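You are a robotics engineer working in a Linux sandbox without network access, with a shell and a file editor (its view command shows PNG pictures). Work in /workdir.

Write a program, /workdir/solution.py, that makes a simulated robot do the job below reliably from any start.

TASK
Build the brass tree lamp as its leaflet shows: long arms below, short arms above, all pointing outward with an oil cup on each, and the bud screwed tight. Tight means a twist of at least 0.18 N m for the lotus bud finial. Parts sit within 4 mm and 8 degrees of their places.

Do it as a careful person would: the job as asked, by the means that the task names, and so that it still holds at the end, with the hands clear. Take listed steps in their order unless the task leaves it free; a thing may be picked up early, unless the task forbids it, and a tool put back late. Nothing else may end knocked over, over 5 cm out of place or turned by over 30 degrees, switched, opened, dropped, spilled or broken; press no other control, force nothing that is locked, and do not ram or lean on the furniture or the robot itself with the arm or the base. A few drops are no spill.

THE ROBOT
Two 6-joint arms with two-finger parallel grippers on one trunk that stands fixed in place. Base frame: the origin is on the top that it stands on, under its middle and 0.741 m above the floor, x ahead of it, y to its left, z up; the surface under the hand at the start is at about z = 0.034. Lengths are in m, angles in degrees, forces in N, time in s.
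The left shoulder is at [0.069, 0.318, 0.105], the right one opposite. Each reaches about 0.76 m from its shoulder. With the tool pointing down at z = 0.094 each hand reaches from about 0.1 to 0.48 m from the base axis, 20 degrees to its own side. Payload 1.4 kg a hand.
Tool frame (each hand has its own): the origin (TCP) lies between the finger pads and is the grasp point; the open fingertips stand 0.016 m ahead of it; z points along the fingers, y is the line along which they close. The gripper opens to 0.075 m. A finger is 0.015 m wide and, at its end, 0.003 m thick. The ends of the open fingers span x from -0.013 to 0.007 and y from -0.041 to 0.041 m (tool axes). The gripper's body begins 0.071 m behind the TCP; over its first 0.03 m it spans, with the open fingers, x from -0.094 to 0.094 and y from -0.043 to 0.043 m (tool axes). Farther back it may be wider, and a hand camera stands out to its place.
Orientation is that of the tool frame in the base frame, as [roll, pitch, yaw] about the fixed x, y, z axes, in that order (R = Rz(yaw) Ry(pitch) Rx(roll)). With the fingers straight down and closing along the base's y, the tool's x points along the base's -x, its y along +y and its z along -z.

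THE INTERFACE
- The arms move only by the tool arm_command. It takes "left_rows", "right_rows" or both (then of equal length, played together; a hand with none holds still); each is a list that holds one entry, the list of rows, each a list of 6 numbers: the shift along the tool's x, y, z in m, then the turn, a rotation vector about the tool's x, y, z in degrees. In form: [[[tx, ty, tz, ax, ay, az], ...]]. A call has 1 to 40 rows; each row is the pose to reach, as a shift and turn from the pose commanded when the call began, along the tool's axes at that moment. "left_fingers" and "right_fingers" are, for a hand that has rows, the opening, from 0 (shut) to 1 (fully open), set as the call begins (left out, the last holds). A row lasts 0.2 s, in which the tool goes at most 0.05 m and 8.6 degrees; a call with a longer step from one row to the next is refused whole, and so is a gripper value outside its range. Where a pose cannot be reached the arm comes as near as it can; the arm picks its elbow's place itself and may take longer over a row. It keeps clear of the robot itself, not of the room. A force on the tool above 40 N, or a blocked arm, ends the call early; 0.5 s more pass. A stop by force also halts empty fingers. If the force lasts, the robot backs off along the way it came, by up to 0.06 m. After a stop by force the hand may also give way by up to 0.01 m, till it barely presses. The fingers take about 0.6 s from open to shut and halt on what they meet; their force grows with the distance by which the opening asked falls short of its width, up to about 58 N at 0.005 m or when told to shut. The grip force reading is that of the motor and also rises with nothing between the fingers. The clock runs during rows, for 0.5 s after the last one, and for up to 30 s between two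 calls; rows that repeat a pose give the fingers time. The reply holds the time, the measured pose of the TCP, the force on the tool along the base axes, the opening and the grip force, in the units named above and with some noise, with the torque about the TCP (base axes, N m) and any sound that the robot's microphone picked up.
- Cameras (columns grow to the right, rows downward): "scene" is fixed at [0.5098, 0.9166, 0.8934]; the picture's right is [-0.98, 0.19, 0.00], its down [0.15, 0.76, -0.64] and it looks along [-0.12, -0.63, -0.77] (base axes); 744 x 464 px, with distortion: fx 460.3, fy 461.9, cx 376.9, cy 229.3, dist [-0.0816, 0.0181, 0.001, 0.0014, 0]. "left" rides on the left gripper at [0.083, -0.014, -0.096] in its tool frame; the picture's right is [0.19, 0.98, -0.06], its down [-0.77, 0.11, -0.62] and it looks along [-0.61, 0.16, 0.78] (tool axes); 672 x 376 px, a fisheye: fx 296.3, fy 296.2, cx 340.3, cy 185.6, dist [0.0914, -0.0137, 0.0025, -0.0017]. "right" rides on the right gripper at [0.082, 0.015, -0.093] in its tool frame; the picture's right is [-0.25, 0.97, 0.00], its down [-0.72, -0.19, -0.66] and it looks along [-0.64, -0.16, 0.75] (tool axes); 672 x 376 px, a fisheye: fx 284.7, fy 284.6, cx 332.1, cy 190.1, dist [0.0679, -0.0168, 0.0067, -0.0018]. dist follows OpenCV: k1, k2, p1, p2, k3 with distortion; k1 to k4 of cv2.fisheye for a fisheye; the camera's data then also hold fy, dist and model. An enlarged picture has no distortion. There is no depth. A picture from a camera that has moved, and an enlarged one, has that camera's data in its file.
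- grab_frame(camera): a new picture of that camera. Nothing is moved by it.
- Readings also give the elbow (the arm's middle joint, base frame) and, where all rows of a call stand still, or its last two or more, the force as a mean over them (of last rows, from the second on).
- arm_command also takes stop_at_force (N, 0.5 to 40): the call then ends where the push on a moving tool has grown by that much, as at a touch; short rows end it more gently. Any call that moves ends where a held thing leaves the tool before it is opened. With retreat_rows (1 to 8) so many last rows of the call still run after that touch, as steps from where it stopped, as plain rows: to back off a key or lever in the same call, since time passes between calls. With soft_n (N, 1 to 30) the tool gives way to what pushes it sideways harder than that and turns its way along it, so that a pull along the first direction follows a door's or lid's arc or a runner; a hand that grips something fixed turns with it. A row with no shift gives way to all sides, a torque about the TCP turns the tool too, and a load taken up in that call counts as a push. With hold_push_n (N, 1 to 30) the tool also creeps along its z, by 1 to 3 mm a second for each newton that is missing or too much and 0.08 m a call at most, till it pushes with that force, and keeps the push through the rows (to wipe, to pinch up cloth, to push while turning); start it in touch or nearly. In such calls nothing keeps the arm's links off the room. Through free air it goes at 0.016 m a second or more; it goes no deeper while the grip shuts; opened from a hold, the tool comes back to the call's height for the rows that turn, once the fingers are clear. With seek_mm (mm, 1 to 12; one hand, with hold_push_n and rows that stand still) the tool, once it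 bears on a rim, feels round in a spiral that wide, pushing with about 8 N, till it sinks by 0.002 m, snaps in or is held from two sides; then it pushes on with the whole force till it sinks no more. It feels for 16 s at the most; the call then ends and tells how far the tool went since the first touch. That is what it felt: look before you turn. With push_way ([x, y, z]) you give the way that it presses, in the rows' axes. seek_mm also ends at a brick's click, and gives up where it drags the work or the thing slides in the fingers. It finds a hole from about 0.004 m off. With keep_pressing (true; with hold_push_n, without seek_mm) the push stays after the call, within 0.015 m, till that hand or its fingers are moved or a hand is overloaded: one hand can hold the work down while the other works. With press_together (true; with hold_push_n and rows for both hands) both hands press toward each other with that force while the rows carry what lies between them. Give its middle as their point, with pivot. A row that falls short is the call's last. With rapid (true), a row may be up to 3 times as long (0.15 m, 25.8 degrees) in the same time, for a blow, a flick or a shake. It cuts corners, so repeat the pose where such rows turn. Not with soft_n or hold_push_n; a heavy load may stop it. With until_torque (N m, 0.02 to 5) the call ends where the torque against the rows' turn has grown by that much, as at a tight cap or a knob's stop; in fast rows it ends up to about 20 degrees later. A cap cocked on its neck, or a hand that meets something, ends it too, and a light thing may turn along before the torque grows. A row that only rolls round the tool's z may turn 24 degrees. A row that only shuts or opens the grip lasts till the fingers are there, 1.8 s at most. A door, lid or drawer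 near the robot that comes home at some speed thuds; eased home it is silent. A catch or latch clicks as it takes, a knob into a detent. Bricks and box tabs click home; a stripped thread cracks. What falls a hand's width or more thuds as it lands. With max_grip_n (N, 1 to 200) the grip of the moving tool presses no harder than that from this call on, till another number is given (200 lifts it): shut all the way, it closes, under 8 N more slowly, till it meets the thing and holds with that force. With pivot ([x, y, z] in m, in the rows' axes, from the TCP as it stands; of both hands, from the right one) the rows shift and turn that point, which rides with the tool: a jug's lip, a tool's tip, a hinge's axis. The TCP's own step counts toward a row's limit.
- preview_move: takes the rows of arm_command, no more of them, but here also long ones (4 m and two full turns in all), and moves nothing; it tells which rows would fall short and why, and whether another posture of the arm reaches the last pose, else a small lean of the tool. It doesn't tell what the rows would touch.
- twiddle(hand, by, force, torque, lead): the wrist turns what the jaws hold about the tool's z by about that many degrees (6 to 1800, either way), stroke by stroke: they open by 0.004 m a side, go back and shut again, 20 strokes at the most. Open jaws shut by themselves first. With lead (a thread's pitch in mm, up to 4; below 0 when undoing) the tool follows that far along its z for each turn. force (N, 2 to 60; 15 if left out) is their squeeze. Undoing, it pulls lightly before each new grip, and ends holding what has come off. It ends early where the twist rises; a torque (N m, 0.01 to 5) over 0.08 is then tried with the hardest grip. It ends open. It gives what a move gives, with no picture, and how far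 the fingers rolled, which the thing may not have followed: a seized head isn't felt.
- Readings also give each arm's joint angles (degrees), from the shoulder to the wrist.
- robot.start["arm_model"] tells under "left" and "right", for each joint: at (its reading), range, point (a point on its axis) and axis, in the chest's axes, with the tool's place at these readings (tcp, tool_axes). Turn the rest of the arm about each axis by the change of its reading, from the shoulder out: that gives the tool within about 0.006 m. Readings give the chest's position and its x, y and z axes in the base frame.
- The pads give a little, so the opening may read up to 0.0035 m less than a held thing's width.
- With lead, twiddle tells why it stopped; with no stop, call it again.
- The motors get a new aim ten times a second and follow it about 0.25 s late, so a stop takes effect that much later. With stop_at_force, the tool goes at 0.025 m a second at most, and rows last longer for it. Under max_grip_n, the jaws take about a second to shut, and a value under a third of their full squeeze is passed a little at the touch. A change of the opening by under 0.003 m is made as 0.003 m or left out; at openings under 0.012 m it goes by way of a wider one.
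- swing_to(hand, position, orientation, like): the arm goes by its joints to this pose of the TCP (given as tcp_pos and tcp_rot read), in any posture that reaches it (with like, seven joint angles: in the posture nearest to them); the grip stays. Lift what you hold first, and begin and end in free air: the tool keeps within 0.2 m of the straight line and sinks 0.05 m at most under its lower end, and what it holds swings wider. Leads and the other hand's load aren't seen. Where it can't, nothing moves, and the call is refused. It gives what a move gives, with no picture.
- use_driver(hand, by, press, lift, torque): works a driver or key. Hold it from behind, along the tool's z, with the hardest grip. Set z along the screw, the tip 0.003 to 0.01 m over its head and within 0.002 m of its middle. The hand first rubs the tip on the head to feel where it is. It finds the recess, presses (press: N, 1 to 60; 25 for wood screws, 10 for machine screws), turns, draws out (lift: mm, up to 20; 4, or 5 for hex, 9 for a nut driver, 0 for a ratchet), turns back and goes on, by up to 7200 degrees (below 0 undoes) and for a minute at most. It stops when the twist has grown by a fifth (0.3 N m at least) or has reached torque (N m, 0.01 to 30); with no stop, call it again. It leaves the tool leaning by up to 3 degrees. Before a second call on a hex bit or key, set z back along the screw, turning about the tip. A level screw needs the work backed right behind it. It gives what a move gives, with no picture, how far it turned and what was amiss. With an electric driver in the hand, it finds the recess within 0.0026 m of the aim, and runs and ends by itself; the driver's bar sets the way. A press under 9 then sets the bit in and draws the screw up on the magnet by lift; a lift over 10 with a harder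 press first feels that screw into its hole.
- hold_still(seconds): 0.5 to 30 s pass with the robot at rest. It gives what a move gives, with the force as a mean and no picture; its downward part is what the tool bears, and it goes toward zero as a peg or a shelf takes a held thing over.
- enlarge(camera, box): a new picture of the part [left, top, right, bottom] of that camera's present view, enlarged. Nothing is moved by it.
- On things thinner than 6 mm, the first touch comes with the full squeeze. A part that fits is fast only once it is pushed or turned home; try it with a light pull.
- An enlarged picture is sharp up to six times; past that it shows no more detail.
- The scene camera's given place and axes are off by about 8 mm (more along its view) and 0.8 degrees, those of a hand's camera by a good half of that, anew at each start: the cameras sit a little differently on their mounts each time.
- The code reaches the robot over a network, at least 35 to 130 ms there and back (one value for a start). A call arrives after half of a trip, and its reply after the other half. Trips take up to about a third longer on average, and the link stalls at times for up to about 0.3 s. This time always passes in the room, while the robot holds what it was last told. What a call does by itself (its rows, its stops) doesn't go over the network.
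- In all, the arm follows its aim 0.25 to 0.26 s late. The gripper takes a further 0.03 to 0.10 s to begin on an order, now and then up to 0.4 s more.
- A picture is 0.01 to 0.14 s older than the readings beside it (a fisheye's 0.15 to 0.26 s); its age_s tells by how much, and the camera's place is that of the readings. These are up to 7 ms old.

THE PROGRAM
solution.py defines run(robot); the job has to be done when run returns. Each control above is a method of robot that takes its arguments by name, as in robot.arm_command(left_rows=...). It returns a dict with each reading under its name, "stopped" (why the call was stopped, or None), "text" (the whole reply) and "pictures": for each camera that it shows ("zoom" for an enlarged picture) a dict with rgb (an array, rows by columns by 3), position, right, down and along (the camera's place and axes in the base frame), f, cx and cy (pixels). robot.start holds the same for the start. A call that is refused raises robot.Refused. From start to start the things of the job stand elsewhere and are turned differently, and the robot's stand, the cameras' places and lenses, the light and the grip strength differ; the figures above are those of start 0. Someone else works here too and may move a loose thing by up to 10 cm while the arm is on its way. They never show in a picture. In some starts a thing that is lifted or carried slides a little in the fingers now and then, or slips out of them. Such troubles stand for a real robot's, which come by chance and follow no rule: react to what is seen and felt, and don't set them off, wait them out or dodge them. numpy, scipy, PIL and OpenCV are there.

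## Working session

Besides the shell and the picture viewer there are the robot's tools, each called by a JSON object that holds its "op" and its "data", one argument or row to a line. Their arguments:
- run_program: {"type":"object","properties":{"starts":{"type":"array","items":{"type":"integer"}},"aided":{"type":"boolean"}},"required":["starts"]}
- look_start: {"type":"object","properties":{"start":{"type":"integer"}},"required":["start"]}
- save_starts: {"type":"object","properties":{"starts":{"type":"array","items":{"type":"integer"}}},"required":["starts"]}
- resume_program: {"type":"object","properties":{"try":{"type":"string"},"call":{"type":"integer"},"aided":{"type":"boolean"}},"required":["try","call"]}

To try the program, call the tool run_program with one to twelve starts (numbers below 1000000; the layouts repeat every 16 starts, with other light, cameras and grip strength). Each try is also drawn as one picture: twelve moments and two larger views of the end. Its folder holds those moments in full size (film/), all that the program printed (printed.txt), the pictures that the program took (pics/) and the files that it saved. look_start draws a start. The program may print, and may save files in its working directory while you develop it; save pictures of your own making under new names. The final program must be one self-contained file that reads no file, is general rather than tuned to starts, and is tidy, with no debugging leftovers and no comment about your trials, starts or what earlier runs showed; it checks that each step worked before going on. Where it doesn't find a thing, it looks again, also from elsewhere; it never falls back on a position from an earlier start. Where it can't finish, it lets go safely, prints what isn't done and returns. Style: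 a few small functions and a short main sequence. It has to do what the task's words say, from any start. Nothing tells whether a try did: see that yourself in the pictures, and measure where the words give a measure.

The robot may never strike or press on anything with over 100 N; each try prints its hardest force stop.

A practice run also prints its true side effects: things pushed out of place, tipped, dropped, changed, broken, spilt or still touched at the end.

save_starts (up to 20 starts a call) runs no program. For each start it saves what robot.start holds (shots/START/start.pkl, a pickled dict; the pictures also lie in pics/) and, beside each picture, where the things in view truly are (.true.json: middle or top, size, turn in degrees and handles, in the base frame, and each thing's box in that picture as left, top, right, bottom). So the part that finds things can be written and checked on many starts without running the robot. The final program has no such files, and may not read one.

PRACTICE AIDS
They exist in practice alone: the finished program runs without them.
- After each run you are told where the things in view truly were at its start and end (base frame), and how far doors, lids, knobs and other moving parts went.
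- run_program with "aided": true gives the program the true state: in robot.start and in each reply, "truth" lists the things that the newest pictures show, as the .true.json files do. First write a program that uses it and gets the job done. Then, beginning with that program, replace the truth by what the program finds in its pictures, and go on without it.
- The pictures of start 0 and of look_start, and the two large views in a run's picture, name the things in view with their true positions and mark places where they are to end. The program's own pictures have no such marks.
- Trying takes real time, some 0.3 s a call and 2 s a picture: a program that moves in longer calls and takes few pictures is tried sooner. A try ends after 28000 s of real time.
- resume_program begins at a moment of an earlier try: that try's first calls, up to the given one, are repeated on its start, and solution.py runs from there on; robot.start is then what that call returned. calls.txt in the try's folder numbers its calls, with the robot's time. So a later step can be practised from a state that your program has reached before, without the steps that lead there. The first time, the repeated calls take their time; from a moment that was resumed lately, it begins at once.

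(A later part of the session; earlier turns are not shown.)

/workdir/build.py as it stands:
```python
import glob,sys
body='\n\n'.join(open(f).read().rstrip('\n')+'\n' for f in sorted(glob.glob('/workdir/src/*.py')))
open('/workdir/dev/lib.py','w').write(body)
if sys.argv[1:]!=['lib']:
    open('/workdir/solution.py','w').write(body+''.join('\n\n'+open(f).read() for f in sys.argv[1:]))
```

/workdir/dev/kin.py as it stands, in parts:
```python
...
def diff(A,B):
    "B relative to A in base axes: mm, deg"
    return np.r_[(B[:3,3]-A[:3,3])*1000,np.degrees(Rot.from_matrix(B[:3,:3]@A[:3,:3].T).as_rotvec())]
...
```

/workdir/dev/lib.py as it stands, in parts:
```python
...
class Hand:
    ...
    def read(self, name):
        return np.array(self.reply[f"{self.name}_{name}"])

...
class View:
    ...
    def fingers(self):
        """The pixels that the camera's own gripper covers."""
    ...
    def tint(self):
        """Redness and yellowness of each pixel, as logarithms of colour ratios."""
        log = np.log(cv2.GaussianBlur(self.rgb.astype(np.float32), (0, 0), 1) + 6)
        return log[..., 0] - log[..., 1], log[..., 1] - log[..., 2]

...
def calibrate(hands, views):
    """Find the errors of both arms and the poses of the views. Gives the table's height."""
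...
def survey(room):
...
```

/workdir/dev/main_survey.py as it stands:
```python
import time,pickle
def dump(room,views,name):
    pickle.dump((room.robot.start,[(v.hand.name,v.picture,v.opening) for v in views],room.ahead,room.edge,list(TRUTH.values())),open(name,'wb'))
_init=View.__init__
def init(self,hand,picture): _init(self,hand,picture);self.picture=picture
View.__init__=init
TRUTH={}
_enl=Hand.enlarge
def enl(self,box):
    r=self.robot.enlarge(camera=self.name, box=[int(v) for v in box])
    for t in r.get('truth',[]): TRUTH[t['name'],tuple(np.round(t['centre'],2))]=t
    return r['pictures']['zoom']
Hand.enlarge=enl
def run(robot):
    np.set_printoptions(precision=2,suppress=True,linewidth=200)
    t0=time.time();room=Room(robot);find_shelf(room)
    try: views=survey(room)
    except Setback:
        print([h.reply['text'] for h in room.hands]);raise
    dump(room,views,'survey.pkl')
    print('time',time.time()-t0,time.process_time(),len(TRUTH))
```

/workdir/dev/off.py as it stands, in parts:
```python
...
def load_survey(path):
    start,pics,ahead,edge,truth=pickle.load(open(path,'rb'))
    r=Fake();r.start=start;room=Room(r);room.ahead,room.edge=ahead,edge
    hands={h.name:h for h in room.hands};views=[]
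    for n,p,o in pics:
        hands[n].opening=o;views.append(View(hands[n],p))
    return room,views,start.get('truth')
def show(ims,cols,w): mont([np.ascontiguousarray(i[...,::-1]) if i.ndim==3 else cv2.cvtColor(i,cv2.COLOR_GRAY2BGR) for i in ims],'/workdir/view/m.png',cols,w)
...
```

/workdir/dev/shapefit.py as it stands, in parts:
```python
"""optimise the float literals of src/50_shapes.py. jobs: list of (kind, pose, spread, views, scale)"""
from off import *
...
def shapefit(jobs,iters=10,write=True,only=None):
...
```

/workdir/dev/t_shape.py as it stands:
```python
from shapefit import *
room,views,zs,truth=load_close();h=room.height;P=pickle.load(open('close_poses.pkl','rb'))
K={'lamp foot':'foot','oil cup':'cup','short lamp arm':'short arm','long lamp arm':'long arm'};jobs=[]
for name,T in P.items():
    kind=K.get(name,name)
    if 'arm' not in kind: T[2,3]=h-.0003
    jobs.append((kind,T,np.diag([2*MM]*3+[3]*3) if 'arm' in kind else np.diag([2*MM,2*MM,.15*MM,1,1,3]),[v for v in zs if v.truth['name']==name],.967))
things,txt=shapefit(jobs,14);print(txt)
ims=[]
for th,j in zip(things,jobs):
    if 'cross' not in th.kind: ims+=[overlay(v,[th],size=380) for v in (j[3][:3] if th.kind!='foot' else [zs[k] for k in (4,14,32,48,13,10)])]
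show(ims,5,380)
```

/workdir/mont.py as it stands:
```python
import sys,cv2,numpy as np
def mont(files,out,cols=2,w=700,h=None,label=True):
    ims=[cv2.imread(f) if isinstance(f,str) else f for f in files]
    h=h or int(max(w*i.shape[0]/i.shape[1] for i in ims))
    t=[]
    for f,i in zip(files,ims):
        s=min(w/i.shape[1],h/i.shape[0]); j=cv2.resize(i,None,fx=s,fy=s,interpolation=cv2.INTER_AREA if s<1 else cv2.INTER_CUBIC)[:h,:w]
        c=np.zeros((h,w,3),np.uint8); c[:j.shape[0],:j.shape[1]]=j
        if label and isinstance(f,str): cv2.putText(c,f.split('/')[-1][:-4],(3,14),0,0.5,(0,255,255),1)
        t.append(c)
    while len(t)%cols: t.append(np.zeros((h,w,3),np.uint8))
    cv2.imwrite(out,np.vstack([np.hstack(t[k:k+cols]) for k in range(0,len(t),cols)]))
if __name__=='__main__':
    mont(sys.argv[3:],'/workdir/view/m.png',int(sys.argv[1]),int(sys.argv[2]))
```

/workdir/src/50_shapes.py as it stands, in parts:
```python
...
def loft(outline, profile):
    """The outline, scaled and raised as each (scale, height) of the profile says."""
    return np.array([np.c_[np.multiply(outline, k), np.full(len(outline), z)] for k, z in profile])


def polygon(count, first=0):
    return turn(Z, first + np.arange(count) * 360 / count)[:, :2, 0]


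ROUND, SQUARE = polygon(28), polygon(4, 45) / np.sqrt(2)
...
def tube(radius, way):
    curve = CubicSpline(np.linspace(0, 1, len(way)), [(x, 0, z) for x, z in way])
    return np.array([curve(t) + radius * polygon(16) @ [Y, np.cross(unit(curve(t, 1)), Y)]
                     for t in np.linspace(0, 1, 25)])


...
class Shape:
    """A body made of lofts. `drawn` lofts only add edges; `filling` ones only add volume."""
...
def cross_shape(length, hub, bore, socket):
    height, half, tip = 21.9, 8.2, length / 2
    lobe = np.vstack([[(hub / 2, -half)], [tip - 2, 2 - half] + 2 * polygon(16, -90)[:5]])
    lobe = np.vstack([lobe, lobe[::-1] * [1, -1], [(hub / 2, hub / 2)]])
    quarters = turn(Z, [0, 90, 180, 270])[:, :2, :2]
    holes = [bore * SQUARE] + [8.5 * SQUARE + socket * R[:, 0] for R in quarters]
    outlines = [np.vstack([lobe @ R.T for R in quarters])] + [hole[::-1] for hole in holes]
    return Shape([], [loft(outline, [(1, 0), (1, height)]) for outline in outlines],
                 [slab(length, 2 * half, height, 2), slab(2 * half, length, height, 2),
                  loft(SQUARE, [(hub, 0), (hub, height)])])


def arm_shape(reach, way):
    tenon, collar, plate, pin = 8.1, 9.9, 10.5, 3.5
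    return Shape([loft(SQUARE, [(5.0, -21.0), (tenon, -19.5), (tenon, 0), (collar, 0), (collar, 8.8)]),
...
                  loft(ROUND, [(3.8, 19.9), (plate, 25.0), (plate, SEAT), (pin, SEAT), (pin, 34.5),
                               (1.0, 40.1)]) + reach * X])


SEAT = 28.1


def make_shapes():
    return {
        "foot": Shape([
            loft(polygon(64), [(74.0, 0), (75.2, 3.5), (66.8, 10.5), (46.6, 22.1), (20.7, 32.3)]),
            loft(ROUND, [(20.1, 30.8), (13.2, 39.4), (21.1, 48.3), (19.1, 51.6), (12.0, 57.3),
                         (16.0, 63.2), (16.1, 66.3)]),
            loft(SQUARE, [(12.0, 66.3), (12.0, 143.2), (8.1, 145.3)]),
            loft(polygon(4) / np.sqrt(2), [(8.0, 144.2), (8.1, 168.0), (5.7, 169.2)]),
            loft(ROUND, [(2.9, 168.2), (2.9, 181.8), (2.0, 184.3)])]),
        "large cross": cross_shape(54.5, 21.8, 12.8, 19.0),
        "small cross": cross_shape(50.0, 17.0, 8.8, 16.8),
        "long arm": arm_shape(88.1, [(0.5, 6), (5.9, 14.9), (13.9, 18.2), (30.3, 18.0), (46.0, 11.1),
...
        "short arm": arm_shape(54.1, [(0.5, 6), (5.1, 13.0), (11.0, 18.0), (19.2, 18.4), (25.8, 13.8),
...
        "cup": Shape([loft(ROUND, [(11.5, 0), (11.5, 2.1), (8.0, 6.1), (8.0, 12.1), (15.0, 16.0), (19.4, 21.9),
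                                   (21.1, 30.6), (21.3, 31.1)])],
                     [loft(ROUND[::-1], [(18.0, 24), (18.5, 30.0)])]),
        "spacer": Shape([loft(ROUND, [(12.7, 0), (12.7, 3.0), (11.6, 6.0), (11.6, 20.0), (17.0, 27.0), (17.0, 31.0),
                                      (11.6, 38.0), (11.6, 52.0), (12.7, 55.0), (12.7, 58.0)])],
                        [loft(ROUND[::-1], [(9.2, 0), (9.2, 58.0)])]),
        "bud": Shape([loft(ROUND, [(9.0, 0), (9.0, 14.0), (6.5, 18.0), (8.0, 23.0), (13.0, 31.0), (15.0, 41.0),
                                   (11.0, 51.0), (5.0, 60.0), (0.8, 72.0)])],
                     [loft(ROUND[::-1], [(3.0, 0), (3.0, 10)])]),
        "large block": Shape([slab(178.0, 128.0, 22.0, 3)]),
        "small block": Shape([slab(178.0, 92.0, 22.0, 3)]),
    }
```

View /workdir/view/m.png

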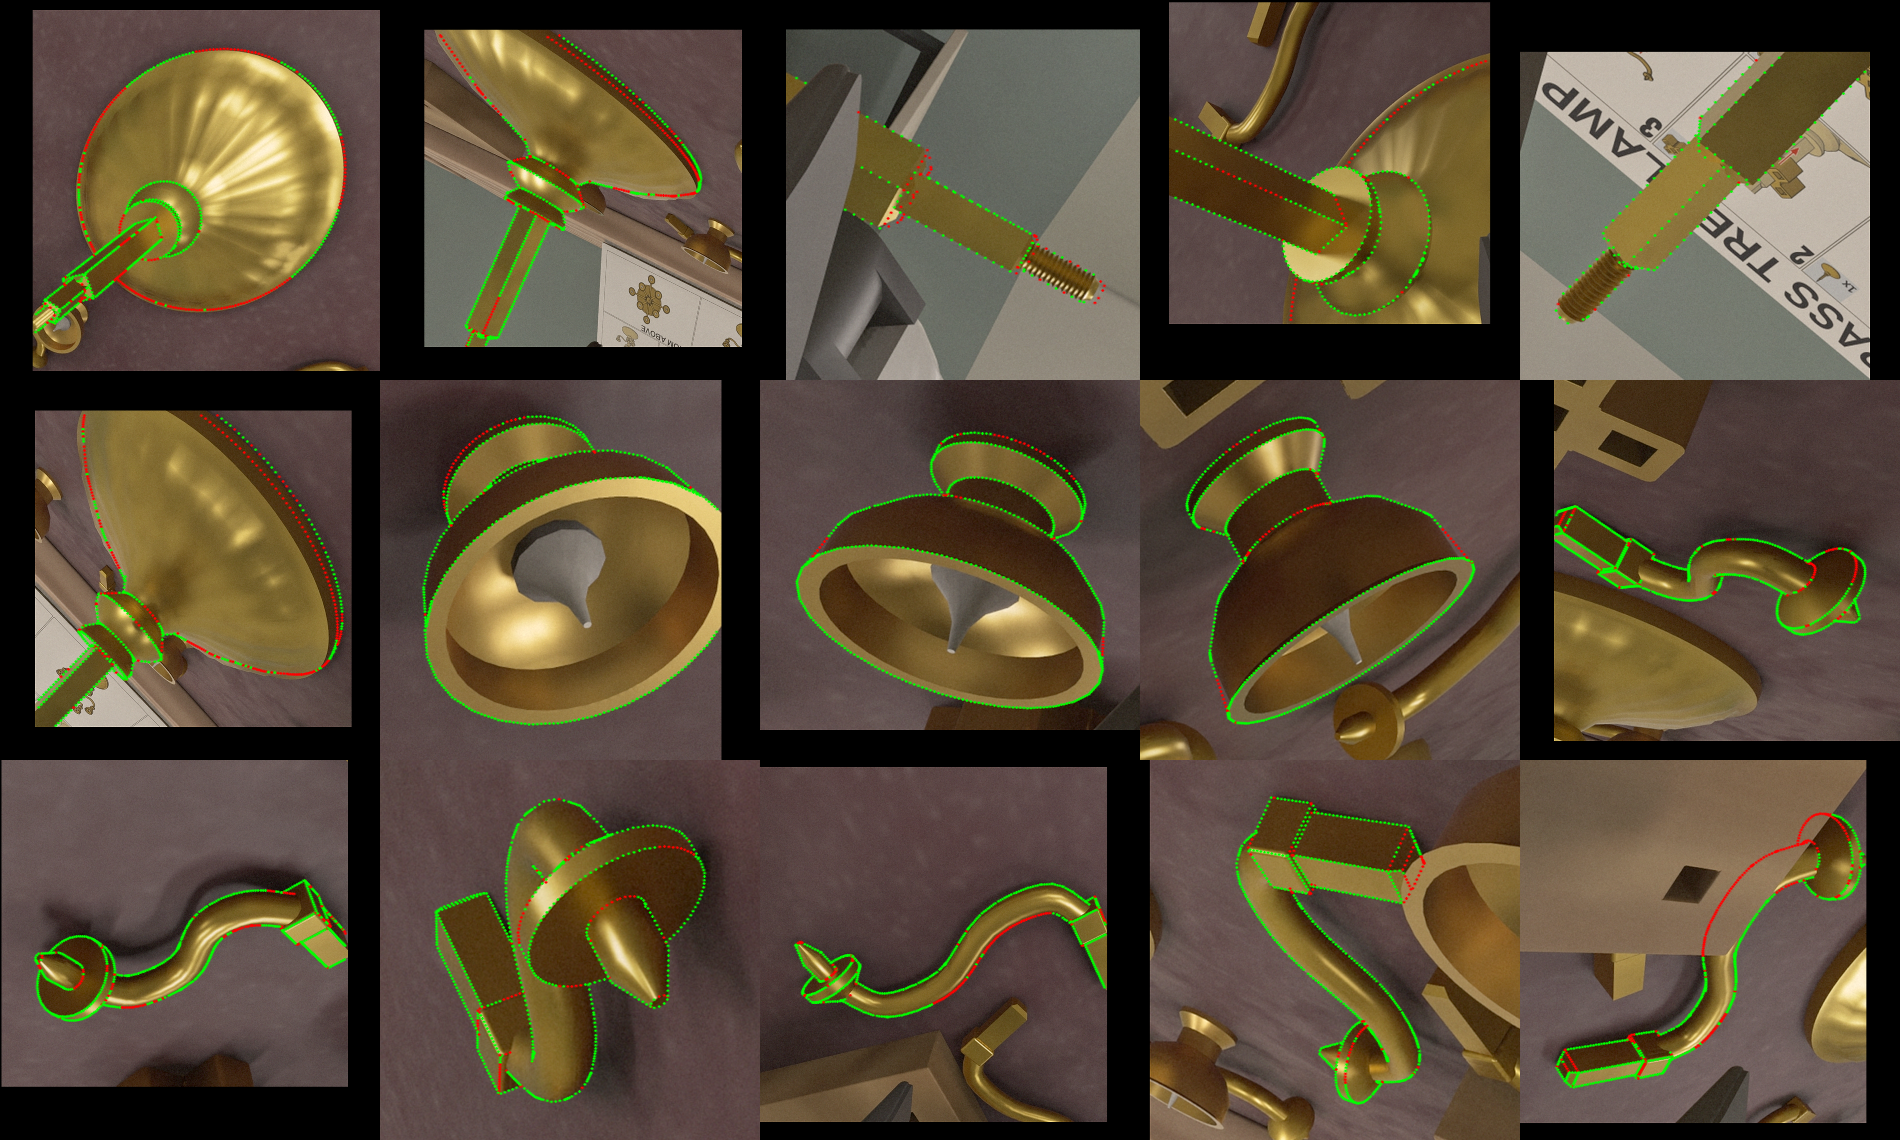

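```bash
cd /workdir && python3 - <<'E'
p='src/50_shapes.py';s=open(p).read()
a=s.index("def arm_shape");b=s.index('        "long arm"');c=s.index('        "cup"');d=s.index('        "spacer"')
s=s[:a]+'''def arm_shape(reach, way):
    return Shape([loft(SQUARE, [(5, -21), (8, -19.5), (8, 0), (10, 0), (10, 9)]), tube(4.2, way),
                  loft(ROUND, [(4, 20), (10.5, 25), (10.5, 28), (3.5, 28), (3.5, 34.5), (1, 40)]) + reach * X])


def make_shapes():
    return {
        "foot": Shape([
            loft(polygon(64), [(75, 0), (75, 6.0), (66.0, 11.5), (46.6, 22.1), (20, 31.5)]),
            loft(ROUND, [(20, 31), (13, 39), (21, 48), (19, 51.3), (12, 57), (16, 63), (16, 66)]),
            loft(SQUARE, [(12, 66), (12, 142.5), (8, 144.5)]),
            loft(polygon(4) / np.sqrt(2), [(8, 144), (8, 167.5), (5.6, 169.0)]),
            loft(ROUND, [(2.9, 168), (2.9, 182.0), (2, 184)])]),
        "large cross": cross_shape(54.4, 21.8, 12.8, 19),
        "small cross": cross_shape(50, 17.2, 8.8, 16.8),
'''+s[b:c]+'''        "cup": Shape([loft(ROUND, [(11.5, 0), (11.5, 2), (8, 6), (8, 12), (15, 16), (19.5, 22),
                                   (20.5, 29.5), (21.5, 31)])],
                     [loft(ROUND[::-1], [(18, 24), (18.5, 31)])]),
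'''+s[d:]
s=s.replace("21.9, 8.2","22, 8.2")
open(p,'w').write(s)
E
python3 build.py dev/main_survey.py; cd dev; python3 t_shape.py | grep -E "^[0-9]|polygon|SQUARE, \[\(12|ROUND.*168|, 31\)"
```

```text
0 [0.49 0.37 0.65 0.3  0.33 0.26] 2.2
3 [0.8  0.88 0.9  0.94 0.66 0.49] 0.48
6 [0.81 0.88 0.91 0.93 0.7  0.59] 0.41
9 [0.8  0.88 0.9  0.93 0.76 0.6 ] 0.22
12 [0.81 0.88 0.9  0.94 0.8  0.67] 0.35
13 [0.8  0.88 0.9  0.94 0.82 0.69] 0.15
    lobe = np.vstack([[(hub / 2, -half)], [tip - 2, 2 - half] + 2 * polygon(16, -90)[:5]])
            loft(polygon(64), [(75, 0), (75, 7.09), (66.11, 11.59), (48.36, 20.78), (20, 30.70)]),
            loft(ROUND, [(20, 31), (13, 39), (21, 48), (19, 51.30), (12, 57), (16, 63), (16, 66)]),
            loft(SQUARE, [(12, 66), (12, 142.93), (8, 144.96)]),
            loft(polygon(4) / np.sqrt(2), [(8, 144), (8, 167.70), (5.66, 168.95)]),
            loft(ROUND, [(2.92, 168), (2.94, 182.32), (2, 184)])]),
                                   (19.97, 28.89), (21.29, 31)])],
                     [loft(ROUND[::-1], [(18, 24), (18.49, 31)])]),
```

{"op": "run_program", "data": {
  "starts": [16,17,18,19,20,21,23],
  "aided": true
}}

```text
start 16: the program ran to its end; ended at 121 s after 123 calls; force stops 0; side effects: none; picture: runs/013_start16/film.png
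truly, at the start (base frame, m): lamp foot middle [0.319, 0.349, 0.085], turned 19.0 degrees; large cross middle [0.415, 0.595, 0.009], turned 20.0 degrees; long lamp arm middle [0.628, 0.572, 0.006], turned 69.0 degrees; oil cup middle [0.475, 0.224, 0.014], turned -151.0 degrees; long lamp arm middle [0.616, 0.156, 0.006], turned 148.0 degrees; oil cup middle [0.417, 0.186, 0.014], turned -111.0 degrees; long lamp arm middle [0.745, 0.245, 0.006], turned -116.0 degrees; oil cup middle [0.373, 0.519, 0.014], turned -30.0 degrees; long lamp arm middle [0.513, 0.407, 0.006], turned -26.0 degrees; oil cup middle [0.437, 0.307, 0.014], turned 30.0 degrees; small cross middle [0.526, -0.016, 0.009], turned 84.0 degrees; short lamp arm middle [0.536, 0.101, 0.006], turned -119.0 degrees; oil cup middle [0.358, 0.135, 0.014], turned 150.0 degrees; short lamp arm middle [0.417, 0.088, 0.006], turned -34.0 degrees; oil cup middle [0.207, 0.055, 0.014], turned -95.0 degrees; short lamp arm middle [0.218, -0.166, 0.006], turned 58.0 degrees
truly, at the end (base frame, m): lamp foot middle [0.319, 0.349, 0.085], turned 19.0 degrees; large cross middle [0.415, 0.595, 0.009], turned 20.0 degrees; long lamp arm middle [0.628, 0.572, 0.006], turned 69.0 degrees; oil cup middle [0.475, 0.224, 0.014], turned -151.0 degrees; long lamp arm middle [0.616, 0.156, 0.006], turned 148.0 degrees; oil cup middle [0.417, 0.186, 0.014], turned -111.0 degrees; long lamp arm middle [0.745, 0.245, 0.006], turned -116.0 degrees; oil cup middle [0.373, 0.519, 0.014], turned -30.0 degrees; long lamp arm middle [0.513, 0.407, 0.006], turned -26.0 degrees; oil cup middle [0.437, 0.307, 0.014], turned 30.0 degrees; small cross middle [0.526, -0.016, 0.009], turned 84.0 degrees; short lamp arm middle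 [0.536, 0.101, 0.006], turned -119.0 degrees; oil cup middle [0.358, 0.135, 0.014], turned 150.0 degrees; short lamp arm middle [0.417, 0.088, 0.006], turned -34.0 degrees; oil cup middle [0.207, 0.055, 0.014], turned -95.0 degrees; short lamp arm middle [0.218, -0.166, 0.006], turned 58.0 degrees
time 123.11303472518921 3.709536112 16

start 17: the program ran to its end; ended at 117 s after 123 calls; force stops 0; side effects: none; picture: runs/013_start17/film.png
truly, at the start (base frame, m): lamp foot middle [0.275, 0.335, 0.087], turned 165.0 degrees; large cross middle [0.419, -0.138, 0.003], turned 129.0 degrees; long lamp arm middle [0.748, 0.281, 0.024], turned 141.0 degrees; oil cup middle [0.349, 0.08, 0.008], turned -71.0 degrees; long lamp arm middle [0.575, 0.242, 0.0], turned -51.0 degrees; oil cup middle [0.496, 0.142, 0.008], turned -143.0 degrees; long lamp arm middle [0.616, 0.109, 0.0], turned 138.0 degrees; oil cup middle [0.576, 0.51, 0.008], turned -122.0 degrees; long lamp arm middle [0.456, 0.044, 0.0], turned 150.0 degrees; oil cup middle [0.66, 0.505, 0.008], turned 101.0 degrees; small cross middle [0.218, 0.129, 0.003], turned -152.0 degrees; short lamp arm middle [0.359, 0.143, 0.0], turned 0.0 degrees; oil cup middle [0.406, 0.471, 0.008], turned -159.0 degrees; short lamp arm middle [0.228, -0.003, 0.0], turned 79.0 degrees; oil cup middle [0.097, -0.051, 0.008], turned 2.0 degrees; short lamp arm middle [0.301, -0.211, 0.0], turned 119.0 degrees
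truly, at the end (base frame, m): lamp foot middle [0.275, 0.335, 0.087], turned 165.0 degrees; large cross middle [0.419, -0.138, 0.003], turned 129.0 degrees; long lamp arm middle [0.748, 0.281, 0.024], turned 141.0 degrees; oil cup middle [0.349, 0.08, 0.008], turned -71.0 degrees; long lamp arm middle [0.575, 0.242, 0.0], turned -51.0 degrees; oil cup middle [0.496, 0.142, 0.008], turned -143.0 degrees; long lamp arm middle [0.616, 0.109, 0.0], turned 138.0 degrees; oil cup middle [0.576, 0.51, 0.008], turned -122.0 degrees; long lamp arm middle [0.456, 0.044, 0.0], turned 150.0 degrees; oil cup middle [0.66, 0.505, 0.008], turned 101.0 degrees; small cross middle [0.218, 0.129, 0.003], turned -152.0 degrees; short lamp arm middle [0.359, 0.143, 0.0], turned 0.0 degrees; oil cup middle [0.406, 0.471, 0.008], turned -159.0 degrees; short lamp arm middle [0.228, -0.003, 0.0], turned 79.0 degrees; oil cup middle [0.097, -0.051, 0.008], turned 2.0 degrees; short lamp arm middle [0.301, -0.211, 0.0], turned 119.0 degrees
time 120.10480761528015 4.149035877 16

start 18: the program crashed; ended at 105 s after 107 calls; force stops 0; side effects: none; picture: runs/013_start18/film.png
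truly, at the start (base frame, m): lamp foot middle [0.367, 0.165, 0.081], turned 154.0 degrees; large cross middle [0.414, 0.357, 0.002], turned -107.0 degrees; long lamp arm middle [0.748, 0.378, -0.002], turned 165.0 degrees; oil cup middle [0.564, 0.579, 0.006], turned -90.0 degrees; long lamp arm middle [0.253, 0.416, -0.002], turned -170.0 degrees; oil cup middle [0.38, 0.523, 0.006], turned 87.0 degrees; oil cup middle [0.523, 0.365, 0.006], turned -96.0 degrees; long lamp arm middle [0.476, 0.229, -0.002], turned 38.0 degrees; oil cup middle [0.142, 0.234, 0.006], turned 69.0 degrees; small cross middle [0.293, 0.305, 0.002], turned 55.0 degrees; short lamp arm middle [0.544, 0.009, -0.001], turned 147.0 degrees; oil cup middle [0.114, 0.098, 0.006], turned -27.0 degrees; short lamp arm middle [0.505, 0.125, -0.001], turned -39.0 degrees; oil cup middle [0.073, -0.14, 0.006], turned 115.0 degrees; short lamp arm middle [0.359, -0.186, -0.001], turned 169.0 degrees; oil cup middle [0.297, -0.218, 0.006], turned -74.0 degrees
truly, at the end (base frame, m): lamp foot middle [0.367, 0.165, 0.081], turned 154.0 degrees; large cross middle [0.414, 0.357, 0.002], turned -107.0 degrees; long lamp arm middle [0.748, 0.378, -0.002], turned 165.0 degrees; oil cup middle [0.564, 0.579, 0.006], turned -90.0 degrees; long lamp arm middle [0.253, 0.416, -0.002], turned -170.0 degrees; oil cup middle [0.38, 0.523, 0.006], turned 87.0 degrees; long lamp arm middle [0.57, 0.509, -0.002], turned 76.0 degrees; oil cup middle [0.523, 0.365, 0.006], turned -96.0 degrees; long lamp arm middle [0.476, 0.229, -0.002], turned 38.0 degrees; oil cup middle [0.142, 0.234, 0.006], turned 69.0 degrees; small cross middle [0.293, 0.305, 0.002], turned 55.0 degrees; short lamp arm middle [0.544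, 0.009, -0.001], turned 147.0 degrees; oil cup middle [0.114, 0.098, 0.006], turned -27.0 degrees; short lamp arm middle [0.505, 0.125, -0.001], turned -39.0 degrees; oil cup middle [0.073, -0.14, 0.006], turned 115.0 degrees; short lamp arm middle [0.359, -0.186, -0.001], turned 169.0 degrees
179.1, 70.3, 179.2]\nleft_ft_force: [0.4, 1.1, 1.4]\nleft_torque: [0.03, 0.02, -0.01]\nleft_opening: 0.075\nleft_grip_force: 0.0\nleft_joint angles: [0.3, -41.8, 0.0, 89.5, 62.1, 90.5, -0.2]\nleft_elbow: [-0.0959, 0.301, 0.302]\nright_tcp_pos: [0.2552, -0.2985, 0.3895]\nright_tcp_rot: [179.6, 70.5, 179.8]\nright_ft_force: [-0.4, -0.3, 0.9]\nright_torque: [0.01, 0.04, -0.01]\nright_opening: 0.075\nright_grip_force: 0.1\nright_joint angles: [0.9, -42.0, 0.0, 89.4, 62.0, 90.6, 0.4]\nright_elbow: [-0.097, -0.302, 0.301]\nleft joints allow a turn about the tool's z of: [130.0, -130.0]\nchest position: [0.0, 0.0001, 0.105]\nchest axes: [[1.0, 0.0, 0.0], [0.0, 1.0, 0.0], [0.0, 0.0, 1.0]]", "time_s: 104.4\nleft_tcp_pos: [0.2562, 0.3002, 0.3883]\nleft_tcp_rot: [179.1, 70.3, 179.2]\nleft_ft_force: [-0.4, 0.4, 0.8]\nleft_torque: [0.02, 0.02, -0.02]\nleft_opening: 0.075\nleft_grip_force: 0.1\nleft_joint angles: [0.4, -41.8, 0.0, 89.5, 62.1, 90.5, -0.2]\nleft_elbow: [-0.0959, 0.301, 0.302]\nright_tcp_pos: [-0.0583, -0.5755, 0.2605]\nright_tcp_rot: [-167.5, -18.6, -171.9]\nright_ft_force: [0.5, 0.0, -1.8]\nright_torque: [0.0, 0.03, -0.03]\nright_opening: 0.075\nright_grip_force: 0.0\nright_joint angles: [-97.7, -9.4, 0.0, 88.4, 83.3, 103.9, -110.1]\nright_elbow: [0.0628, -0.2771, 0.3661]\nright joints allow a turn about the tool's z of: [240.0, 0.0]\nchest position: [0.0, 0.0001, 0.105]\nchest axes: [[1.0, 0.0, 0.0], [0.0, 1.0, 0.0], [0.0, 0.0, 1.0]]"]
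Traceback (most recent call last):
  File "solution.py", line 941, in run
    try: views=survey(room)
               ~~~~~~^^^^^^
  File "solution.py", line 922, in survey
    return [view for hand in room.hands for view in scan(room, hand, cells, seen, 13)]
                                                    ~~~~^^^^^^^^^^^^^^^^^^^^^^^^^^^^^
  File "solution.py", line 909, in scan
    travel(room, hand, goals.pop(np.abs(goals - hand.q).sum(1).argmin()))
    ~~~~~~^^^^^^^^^^^^^^^^^^^^^^^^^^^^^^^^^^^^^^^^^^^^^^^^^^^^^^^^^^^^^^^
  File "solution.py", line 859, in travel
    for q in Space(room, hand).route(goal):
             ~~~~~~~~~~~~~~~~~~~~~~~^^^^^^
  File "solution.py", line 854, in route
    raise Setback(f"the {self.hand.name} arm finds no free way")
<run_path>.Setback: the right arm finds no free way

start 19: the program ran to its end; ended at 127 s after 124 calls; force stops 0; side effects: none; picture: runs/013_start19/film.png
truly, at the start (base frame, m): lamp foot middle [0.242, 0.347, 0.084], turned 81.0 degrees; large cross middle [0.605, 0.138, 0.008], turned -127.0 degrees; long lamp arm middle [0.723, 0.448, 0.005], turned 13.0 degrees; oil cup middle [0.327, 0.168, 0.012], turned 11.0 degrees; long lamp arm middle [0.663, 0.546, 0.005], turned 178.0 degrees; oil cup middle [0.188, 0.171, 0.012], turned -67.0 degrees; long lamp arm middle [0.44, 0.241, 0.005], turned -81.0 degrees; oil cup middle [0.521, 0.34, 0.012], turned -175.0 degrees; long lamp arm middle [0.478, 0.429, 0.005], turned 2.0 degrees; oil cup middle [0.547, 0.526, 0.012], turned -27.0 degrees; small cross middle [0.392, 0.103, 0.008], turned -142.0 degrees; short lamp arm middle [0.278, 0.108, 0.005], turned 138.0 degrees; oil cup middle [0.773, 0.253, 0.012], turned 96.0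 degrees; short lamp arm middle [0.482, 0.258, 0.005], turned -63.0 degrees; oil cup middle [0.496, 0.155, 0.012], turned -85.0 degrees; short lamp arm middle [0.439, -0.051, 0.005], turned 152.0 degrees
truly, at the end (base frame, m): lamp foot middle [0.242, 0.347, 0.084], turned 81.0 degrees; large cross middle [0.605, 0.138, 0.008], turned -127.0 degrees; long lamp arm middle [0.723, 0.448, 0.005], turned 13.0 degrees; oil cup middle [0.327, 0.168, 0.012], turned 11.0 degrees; long lamp arm middle [0.663, 0.546, 0.005], turned 178.0 degrees; oil cup middle [0.188, 0.171, 0.012], turned -67.0 degrees; long lamp arm middle [0.44, 0.241, 0.005], turned -81.0 degrees; oil cup middle [0.521, 0.34, 0.012], turned -175.0 degrees; long lamp arm middle [0.478, 0.429, 0.005], turned 2.0 degrees; oil cup middle [0.547, 0.526, 0.012], turned -27.0 degrees; small cross middle [0.392, 0.103, 0.008], turned -142.0 degrees; short lamp arm middle [0.278, 0.108, 0.005], turned 138.0 degrees; oil cup middle [0.773, 0.253, 0.012], turned 96.0 degrees; short lamp arm middle [0.482, 0.258, 0.005], turned -63.0 degrees; oil cup middle [0.496, 0.155, 0.012], turned -85.0 degrees; short lamp arm middle [0.439, -0.051, 0.005], turned 152.0 degrees
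time 125.95458340644836 3.8356064 16

start 20: the program ran to its end; ended at 118 s after 119 calls; force stops 0; side effects: none; picture: runs/013_start20/film.png
truly, at the start (base frame, m): lamp foot middle [0.304, 0.093, 0.089], turned -100.0 degrees; large cross middle [0.324, -0.034, 0.002], turned -67.0 degrees; long lamp arm middle [0.338, 0.197, -0.001], turned -169.0 degrees; oil cup middle [0.214, 0.495, 0.007], turned 126.0 degrees; long lamp arm middle [0.207, 0.177, -0.001], turned -73.0 degrees; oil cup middle [0.113, 0.061, 0.007], turned -30.0 degrees; long lamp arm middle [0.529, 0.215, -0.001], turned 11.0 degrees; oil cup middle [0.563, 0.289, 0.007], turned -138.0 degrees; long lamp arm middle [0.205, 0.348, -0.001], turned 12.0 degrees; oil cup middle [0.219, 0.39, 0.007], turned 13.0 degrees; small cross middle [0.5, 0.5, 0.002], turned 10.0 degrees; short lamp arm middle [0.404, -0.334, -0.001], turned 123.0 degrees; oil cup middle [0.508, 0.06, 0.007], turned 9.0 degrees; short lamp arm middle [0.443, -0.125, 0.028], turned 3.0 degrees; oil cup middle [0.278, -0.23, 0.007], turned -9.0 degrees; short lamp arm middle [0.306, -0.117, -0.001], turned 1.0 degrees
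truly, at the end (base frame, m): lamp foot middle [0.304, 0.093, 0.089], turned -100.0 degrees; large cross middle [0.324, -0.034, 0.002], turned -67.0 degrees; long lamp arm middle [0.338, 0.197, -0.001], turned -169.0 degrees; oil cup middle [0.214, 0.495, 0.007], turned 126.0 degrees; long lamp arm middle [0.207, 0.177, -0.001], turned -73.0 degrees; oil cup middle [0.113, 0.061, 0.007], turned -30.0 degrees; long lamp arm middle [0.529, 0.215, -0.001], turned 11.0 degrees; oil cup middle [0.563, 0.289, 0.007], turned -138.0 degrees; long lamp arm middle [0.205, 0.348, -0.001], turned 12.0 degrees; oil cup middle [0.219, 0.39, 0.007], turned 13.0 degrees; small cross middle [0.5, 0.5, 0.002], turned 10.0 degrees; short lamp arm middle [0.404, -0.334, -0.001], turned 123.0 degrees; oil cup middle [0.508, 0.06, 0.007], turned 9.0 degrees; short lamp arm middle [0.443, -0.125, 0.028], turned 3.0 degrees; oil cup middle [0.278, -0.23, 0.007], turned -9.0 degrees; short lamp arm middle [0.306, -0.117, -0.001], turned 1.0 degrees
time 122.36150360107422 4.463322854 16

start 21: the program ran to its end; ended at 125 s after 124 calls; force stops 0; side effects: none; picture: runs/013_start21/film.png
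truly, at the start (base frame, m): lamp foot middle [0.36, 0.15, 0.078], turned -143.0 degrees; large cross middle [0.563, 0.406, 0.003], turned 148.0 degrees; long lamp arm middle [0.555, 0.337, 0.0], turned 52.0 degrees; oil cup middle [0.768, 0.348, 0.007], turned 174.0 degrees; long lamp arm middle [0.451, 0.197, 0.0], turned 137.0 degrees; oil cup middle [0.428, 0.344, 0.007], turned 118.0 degrees; long lamp arm middle [0.6, 0.516, 0.0], turned 177.0 degrees; oil cup middle [0.181, 0.267, 0.007], turned -123.0 degrees; long lamp arm middle [0.518, 0.079, 0.0], turned -112.0 degrees; oil cup middle [0.705, 0.44, 0.007], turned -16.0 degrees; small cross middle [0.078, 0.167, 0.003], turned 140.0 degrees; short lamp arm middle [0.451, -0.055, 0.0], turned -111.0 degrees; oil cup middle [0.156, 0.031, 0.007], turned 94.0 degrees; short lamp arm middle [0.377, -0.165, 0.0], turned 167.0 degrees; oil cup middle [0.352, -0.022, 0.007], turned -33.0 degrees; short lamp arm middle [0.287, -0.214, 0.0], turned 62.0 degrees
truly, at the end (base frame, m): lamp foot middle [0.36, 0.15, 0.078], turned -143.0 degrees; large cross middle [0.563, 0.406, 0.003], turned 148.0 degrees; long lamp arm middle [0.555, 0.337, 0.0], turned 52.0 degrees; oil cup middle [0.768, 0.348, 0.007], turned 174.0 degrees; long lamp arm middle [0.451, 0.197, 0.0], turned 137.0 degrees; oil cup middle [0.428, 0.344, 0.007], turned 118.0 degrees; long lamp arm middle [0.6, 0.516, 0.0], turned 177.0 degrees; oil cup middle [0.181, 0.267, 0.007], turned -123.0 degrees; long lamp arm middle [0.518, 0.079, 0.0], turned -112.0 degrees; oil cup middle [0.705, 0.44, 0.007], turned -16.0 degrees; small cross middle [0.078, 0.167, 0.003], turned 140.0 degrees; short lamp arm middle [0.451, -0.055, 0.0], turned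 -111.0 degrees; oil cup middle [0.156, 0.031, 0.007], turned 94.0 degrees; short lamp arm middle [0.377, -0.165, 0.0], turned 167.0 degrees; oil cup middle [0.352, -0.022, 0.007], turned -33.0 degrees; short lamp arm middle [0.287, -0.214, 0.0], turned 62.0 degrees
time 127.01982402801514 4.485793415 16

start 23: the program ran to its end; ended at 126 s after 128 calls; force stops 0; side effects: none; picture: runs/013_start23/film.png
truly, at the start (base frame, m): lamp foot middle [0.4, 0.206, 0.079], turned -50.0 degrees; large cross middle [0.455, 0.542, 0.002], turned 82.0 degrees; long lamp arm middle [0.742, 0.258, -0.001], turned 120.0 degrees; oil cup middle [0.375, 0.391, 0.006], turned -96.0 degrees; long lamp arm middle [0.678, 0.515, -0.001], turned -136.0 degrees; oil cup middle [0.064, -0.091, 0.006], turned -119.0 degrees; long lamp arm middle [0.346, 0.574, -0.001], turned 143.0 degrees; oil cup middle [0.605, 0.147, 0.006], turned -61.0 degrees; long lamp arm middle [0.558, 0.255, -0.001], turned 163.0 degrees; oil cup middle [0.325, 0.352, 0.006], turned 19.0 degrees; small cross middle [0.488, 0.385, 0.002], turned 104.0 degrees; short lamp arm middle [0.462, -0.035, -0.001], turned 56.0 degrees; oil cup middle [0.222, 0.354, 0.006], turned 118.0 degrees; short lamp arm middle [0.195, -0.123, -0.001], turned -43.0 degrees; oil cup middle [0.222, 0.092, 0.006], turned 108.0 degrees; short lamp arm middle [0.353, -0.203, -0.001], turned 131.0 degrees
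truly, at the end (base frame, m): lamp foot middle [0.4, 0.206, 0.079], turned -50.0 degrees; large cross middle [0.455, 0.542, 0.002], turned 82.0 degrees; long lamp arm middle [0.742, 0.258, -0.001], turned 120.0 degrees; oil cup middle [0.375, 0.391, 0.006], turned -96.0 degrees; long lamp arm middle [0.678, 0.515, -0.001], turned -136.0 degrees; oil cup middle [0.064, -0.091, 0.006], turned -119.0 degrees; long lamp arm middle [0.346, 0.574, -0.001], turned 143.0 degrees; oil cup middle [0.605, 0.147, 0.006], turned -61.0 degrees; long lamp arm middle [0.558, 0.255, -0.001], turned 163.0 degrees; oil cup middle [0.325, 0.352, 0.006], turned 19.0 degrees; small cross middle [0.488, 0.385, 0.002], turned 104.0 degrees; short lamp arm middle [0.462, -0.035, -0.001], turned 56.0 degrees; oil cup middle [0.222, 0.354, 0.006], turned 118.0 degrees; short lamp arm middle [0.195, -0.123, -0.001], turned -43.0 degrees; oil cup middle [0.222, 0.092, 0.006], turned 108.0 degrees; short lamp arm middle [0.353, -0.203, -0.001], turned 131.0 degrees
time 126.69198107719421 4.473924486 16
```

```bash
cd /workdir && python3 - <<'E'
p='src/50_shapes.py';s=open(p).read()
b=s.index('        "long arm"');c=s.index('        "cup"')
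s=s[:b]+'''        "long arm": arm_shape(88.0, [(0.5, 6), (5.9, 14.9), (13.9, 18.2), (30.3, 18.0), (46.0, 11.1),
                                     (59.3, 7.5), (75.6, 8.8), (83.6, 14.1), (88.0, 23)]),
        "short arm": arm_shape(54.0, [(0.5, 6), (5.1, 13.0), (11.0, 18.0), (19.2, 18.4), (25.8, 13.8),
                                      (33.9, 8.0), (44.5, 8.2), (50.5, 12.3), (53.7, 23)]),
'''+s[c:]
open(p,'w').write(s)
E
rm -rf runs/013*/pics runs/013*/film; python3 build.py lib; cd dev; python3 - <<'E'
from off import *
ims=[]
for f in sorted(glob.glob('../runs/01[13]_*/survey.pkl')):
    room,views,truth=load_survey(f)
    for hand in room.hands:
        vs=[v for v in views if v.hand is hand]
        m=cv2.erode(vs[0].fingers.astype(np.uint8),np.ones((45,45)))>0;m&=vs[0].rgb.max(2)>0
        cast=np.median([[t[m] for t in v.tint] for v in vs],axis=(0,2))
        L=np.log(hand.lens['rgb'][-30:,250:420].mean((0,1))+6)
        H=0
        for v in vs:
            ok=v.rgb.max(2)>0
            H=H+np.histogram2d(v.tint[1][ok][::7]-cast[1],v.tint[0][ok][::7]-cast[0],[np.arange(-.3,1.7,.01),np.arange(-.2,.9,.01)])[0]
        im=cv2.applyColorMap((np.log1p(H)/9*255).clip(0,255).astype(np.uint8),cv2.COLORMAP_INFERNO)[::-1,:,::-1].copy()
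        for y in (0,.5,1): im[169-int(y*100),::3]=255
        for x in (0,.5): im[::3,20+int(x*100)]=255
        ims.append(im);print(f[12:19],hand.name,cast,-np.diff(L),np.median(vs[0].rgb[m]))
show(ims,8,220)
E
```

```text
start12 left [0.08 0.11] [0.02 0.09] 30.0
start12 right [0.11 0.14] [0.07 0.12] 36.0
start6/ left [ 0.04 -0.02] [0.08 0.1 ] 52.0
start6/ right [0.1  0.04] [0.07 0.04] 28.0
start16 left [0.09 0.08] [0.24 0.19] 33.0
start16 right [0.05 0.05] [-0.02  0.08] 27.0
start17 left [0.06 0.06] [0.1  0.07] 62.0
start17 right [0.04 0.02] [0.04 0.1 ] 44.0
start19 left [0.1  0.04] [0.15 0.12] 52.0
start19 right [0.13 0.07] [0.03 0.12] 45.0
start20 left [0.02 0.09] [0.05 0.18] 32.0
start20 right [0.02 0.1 ] [-0.04  0.12] 26.0
start21 left [0.05 0.15] [-0.06  0.16] 58.0
start21 right [0.03 0.12] [-0.14  0.16] 33.0
start23 left [0.02 0.12] [0.05 0.15] 32.0
start23 right [0.01 0.11] [-0.03  0.14] 43.0
```

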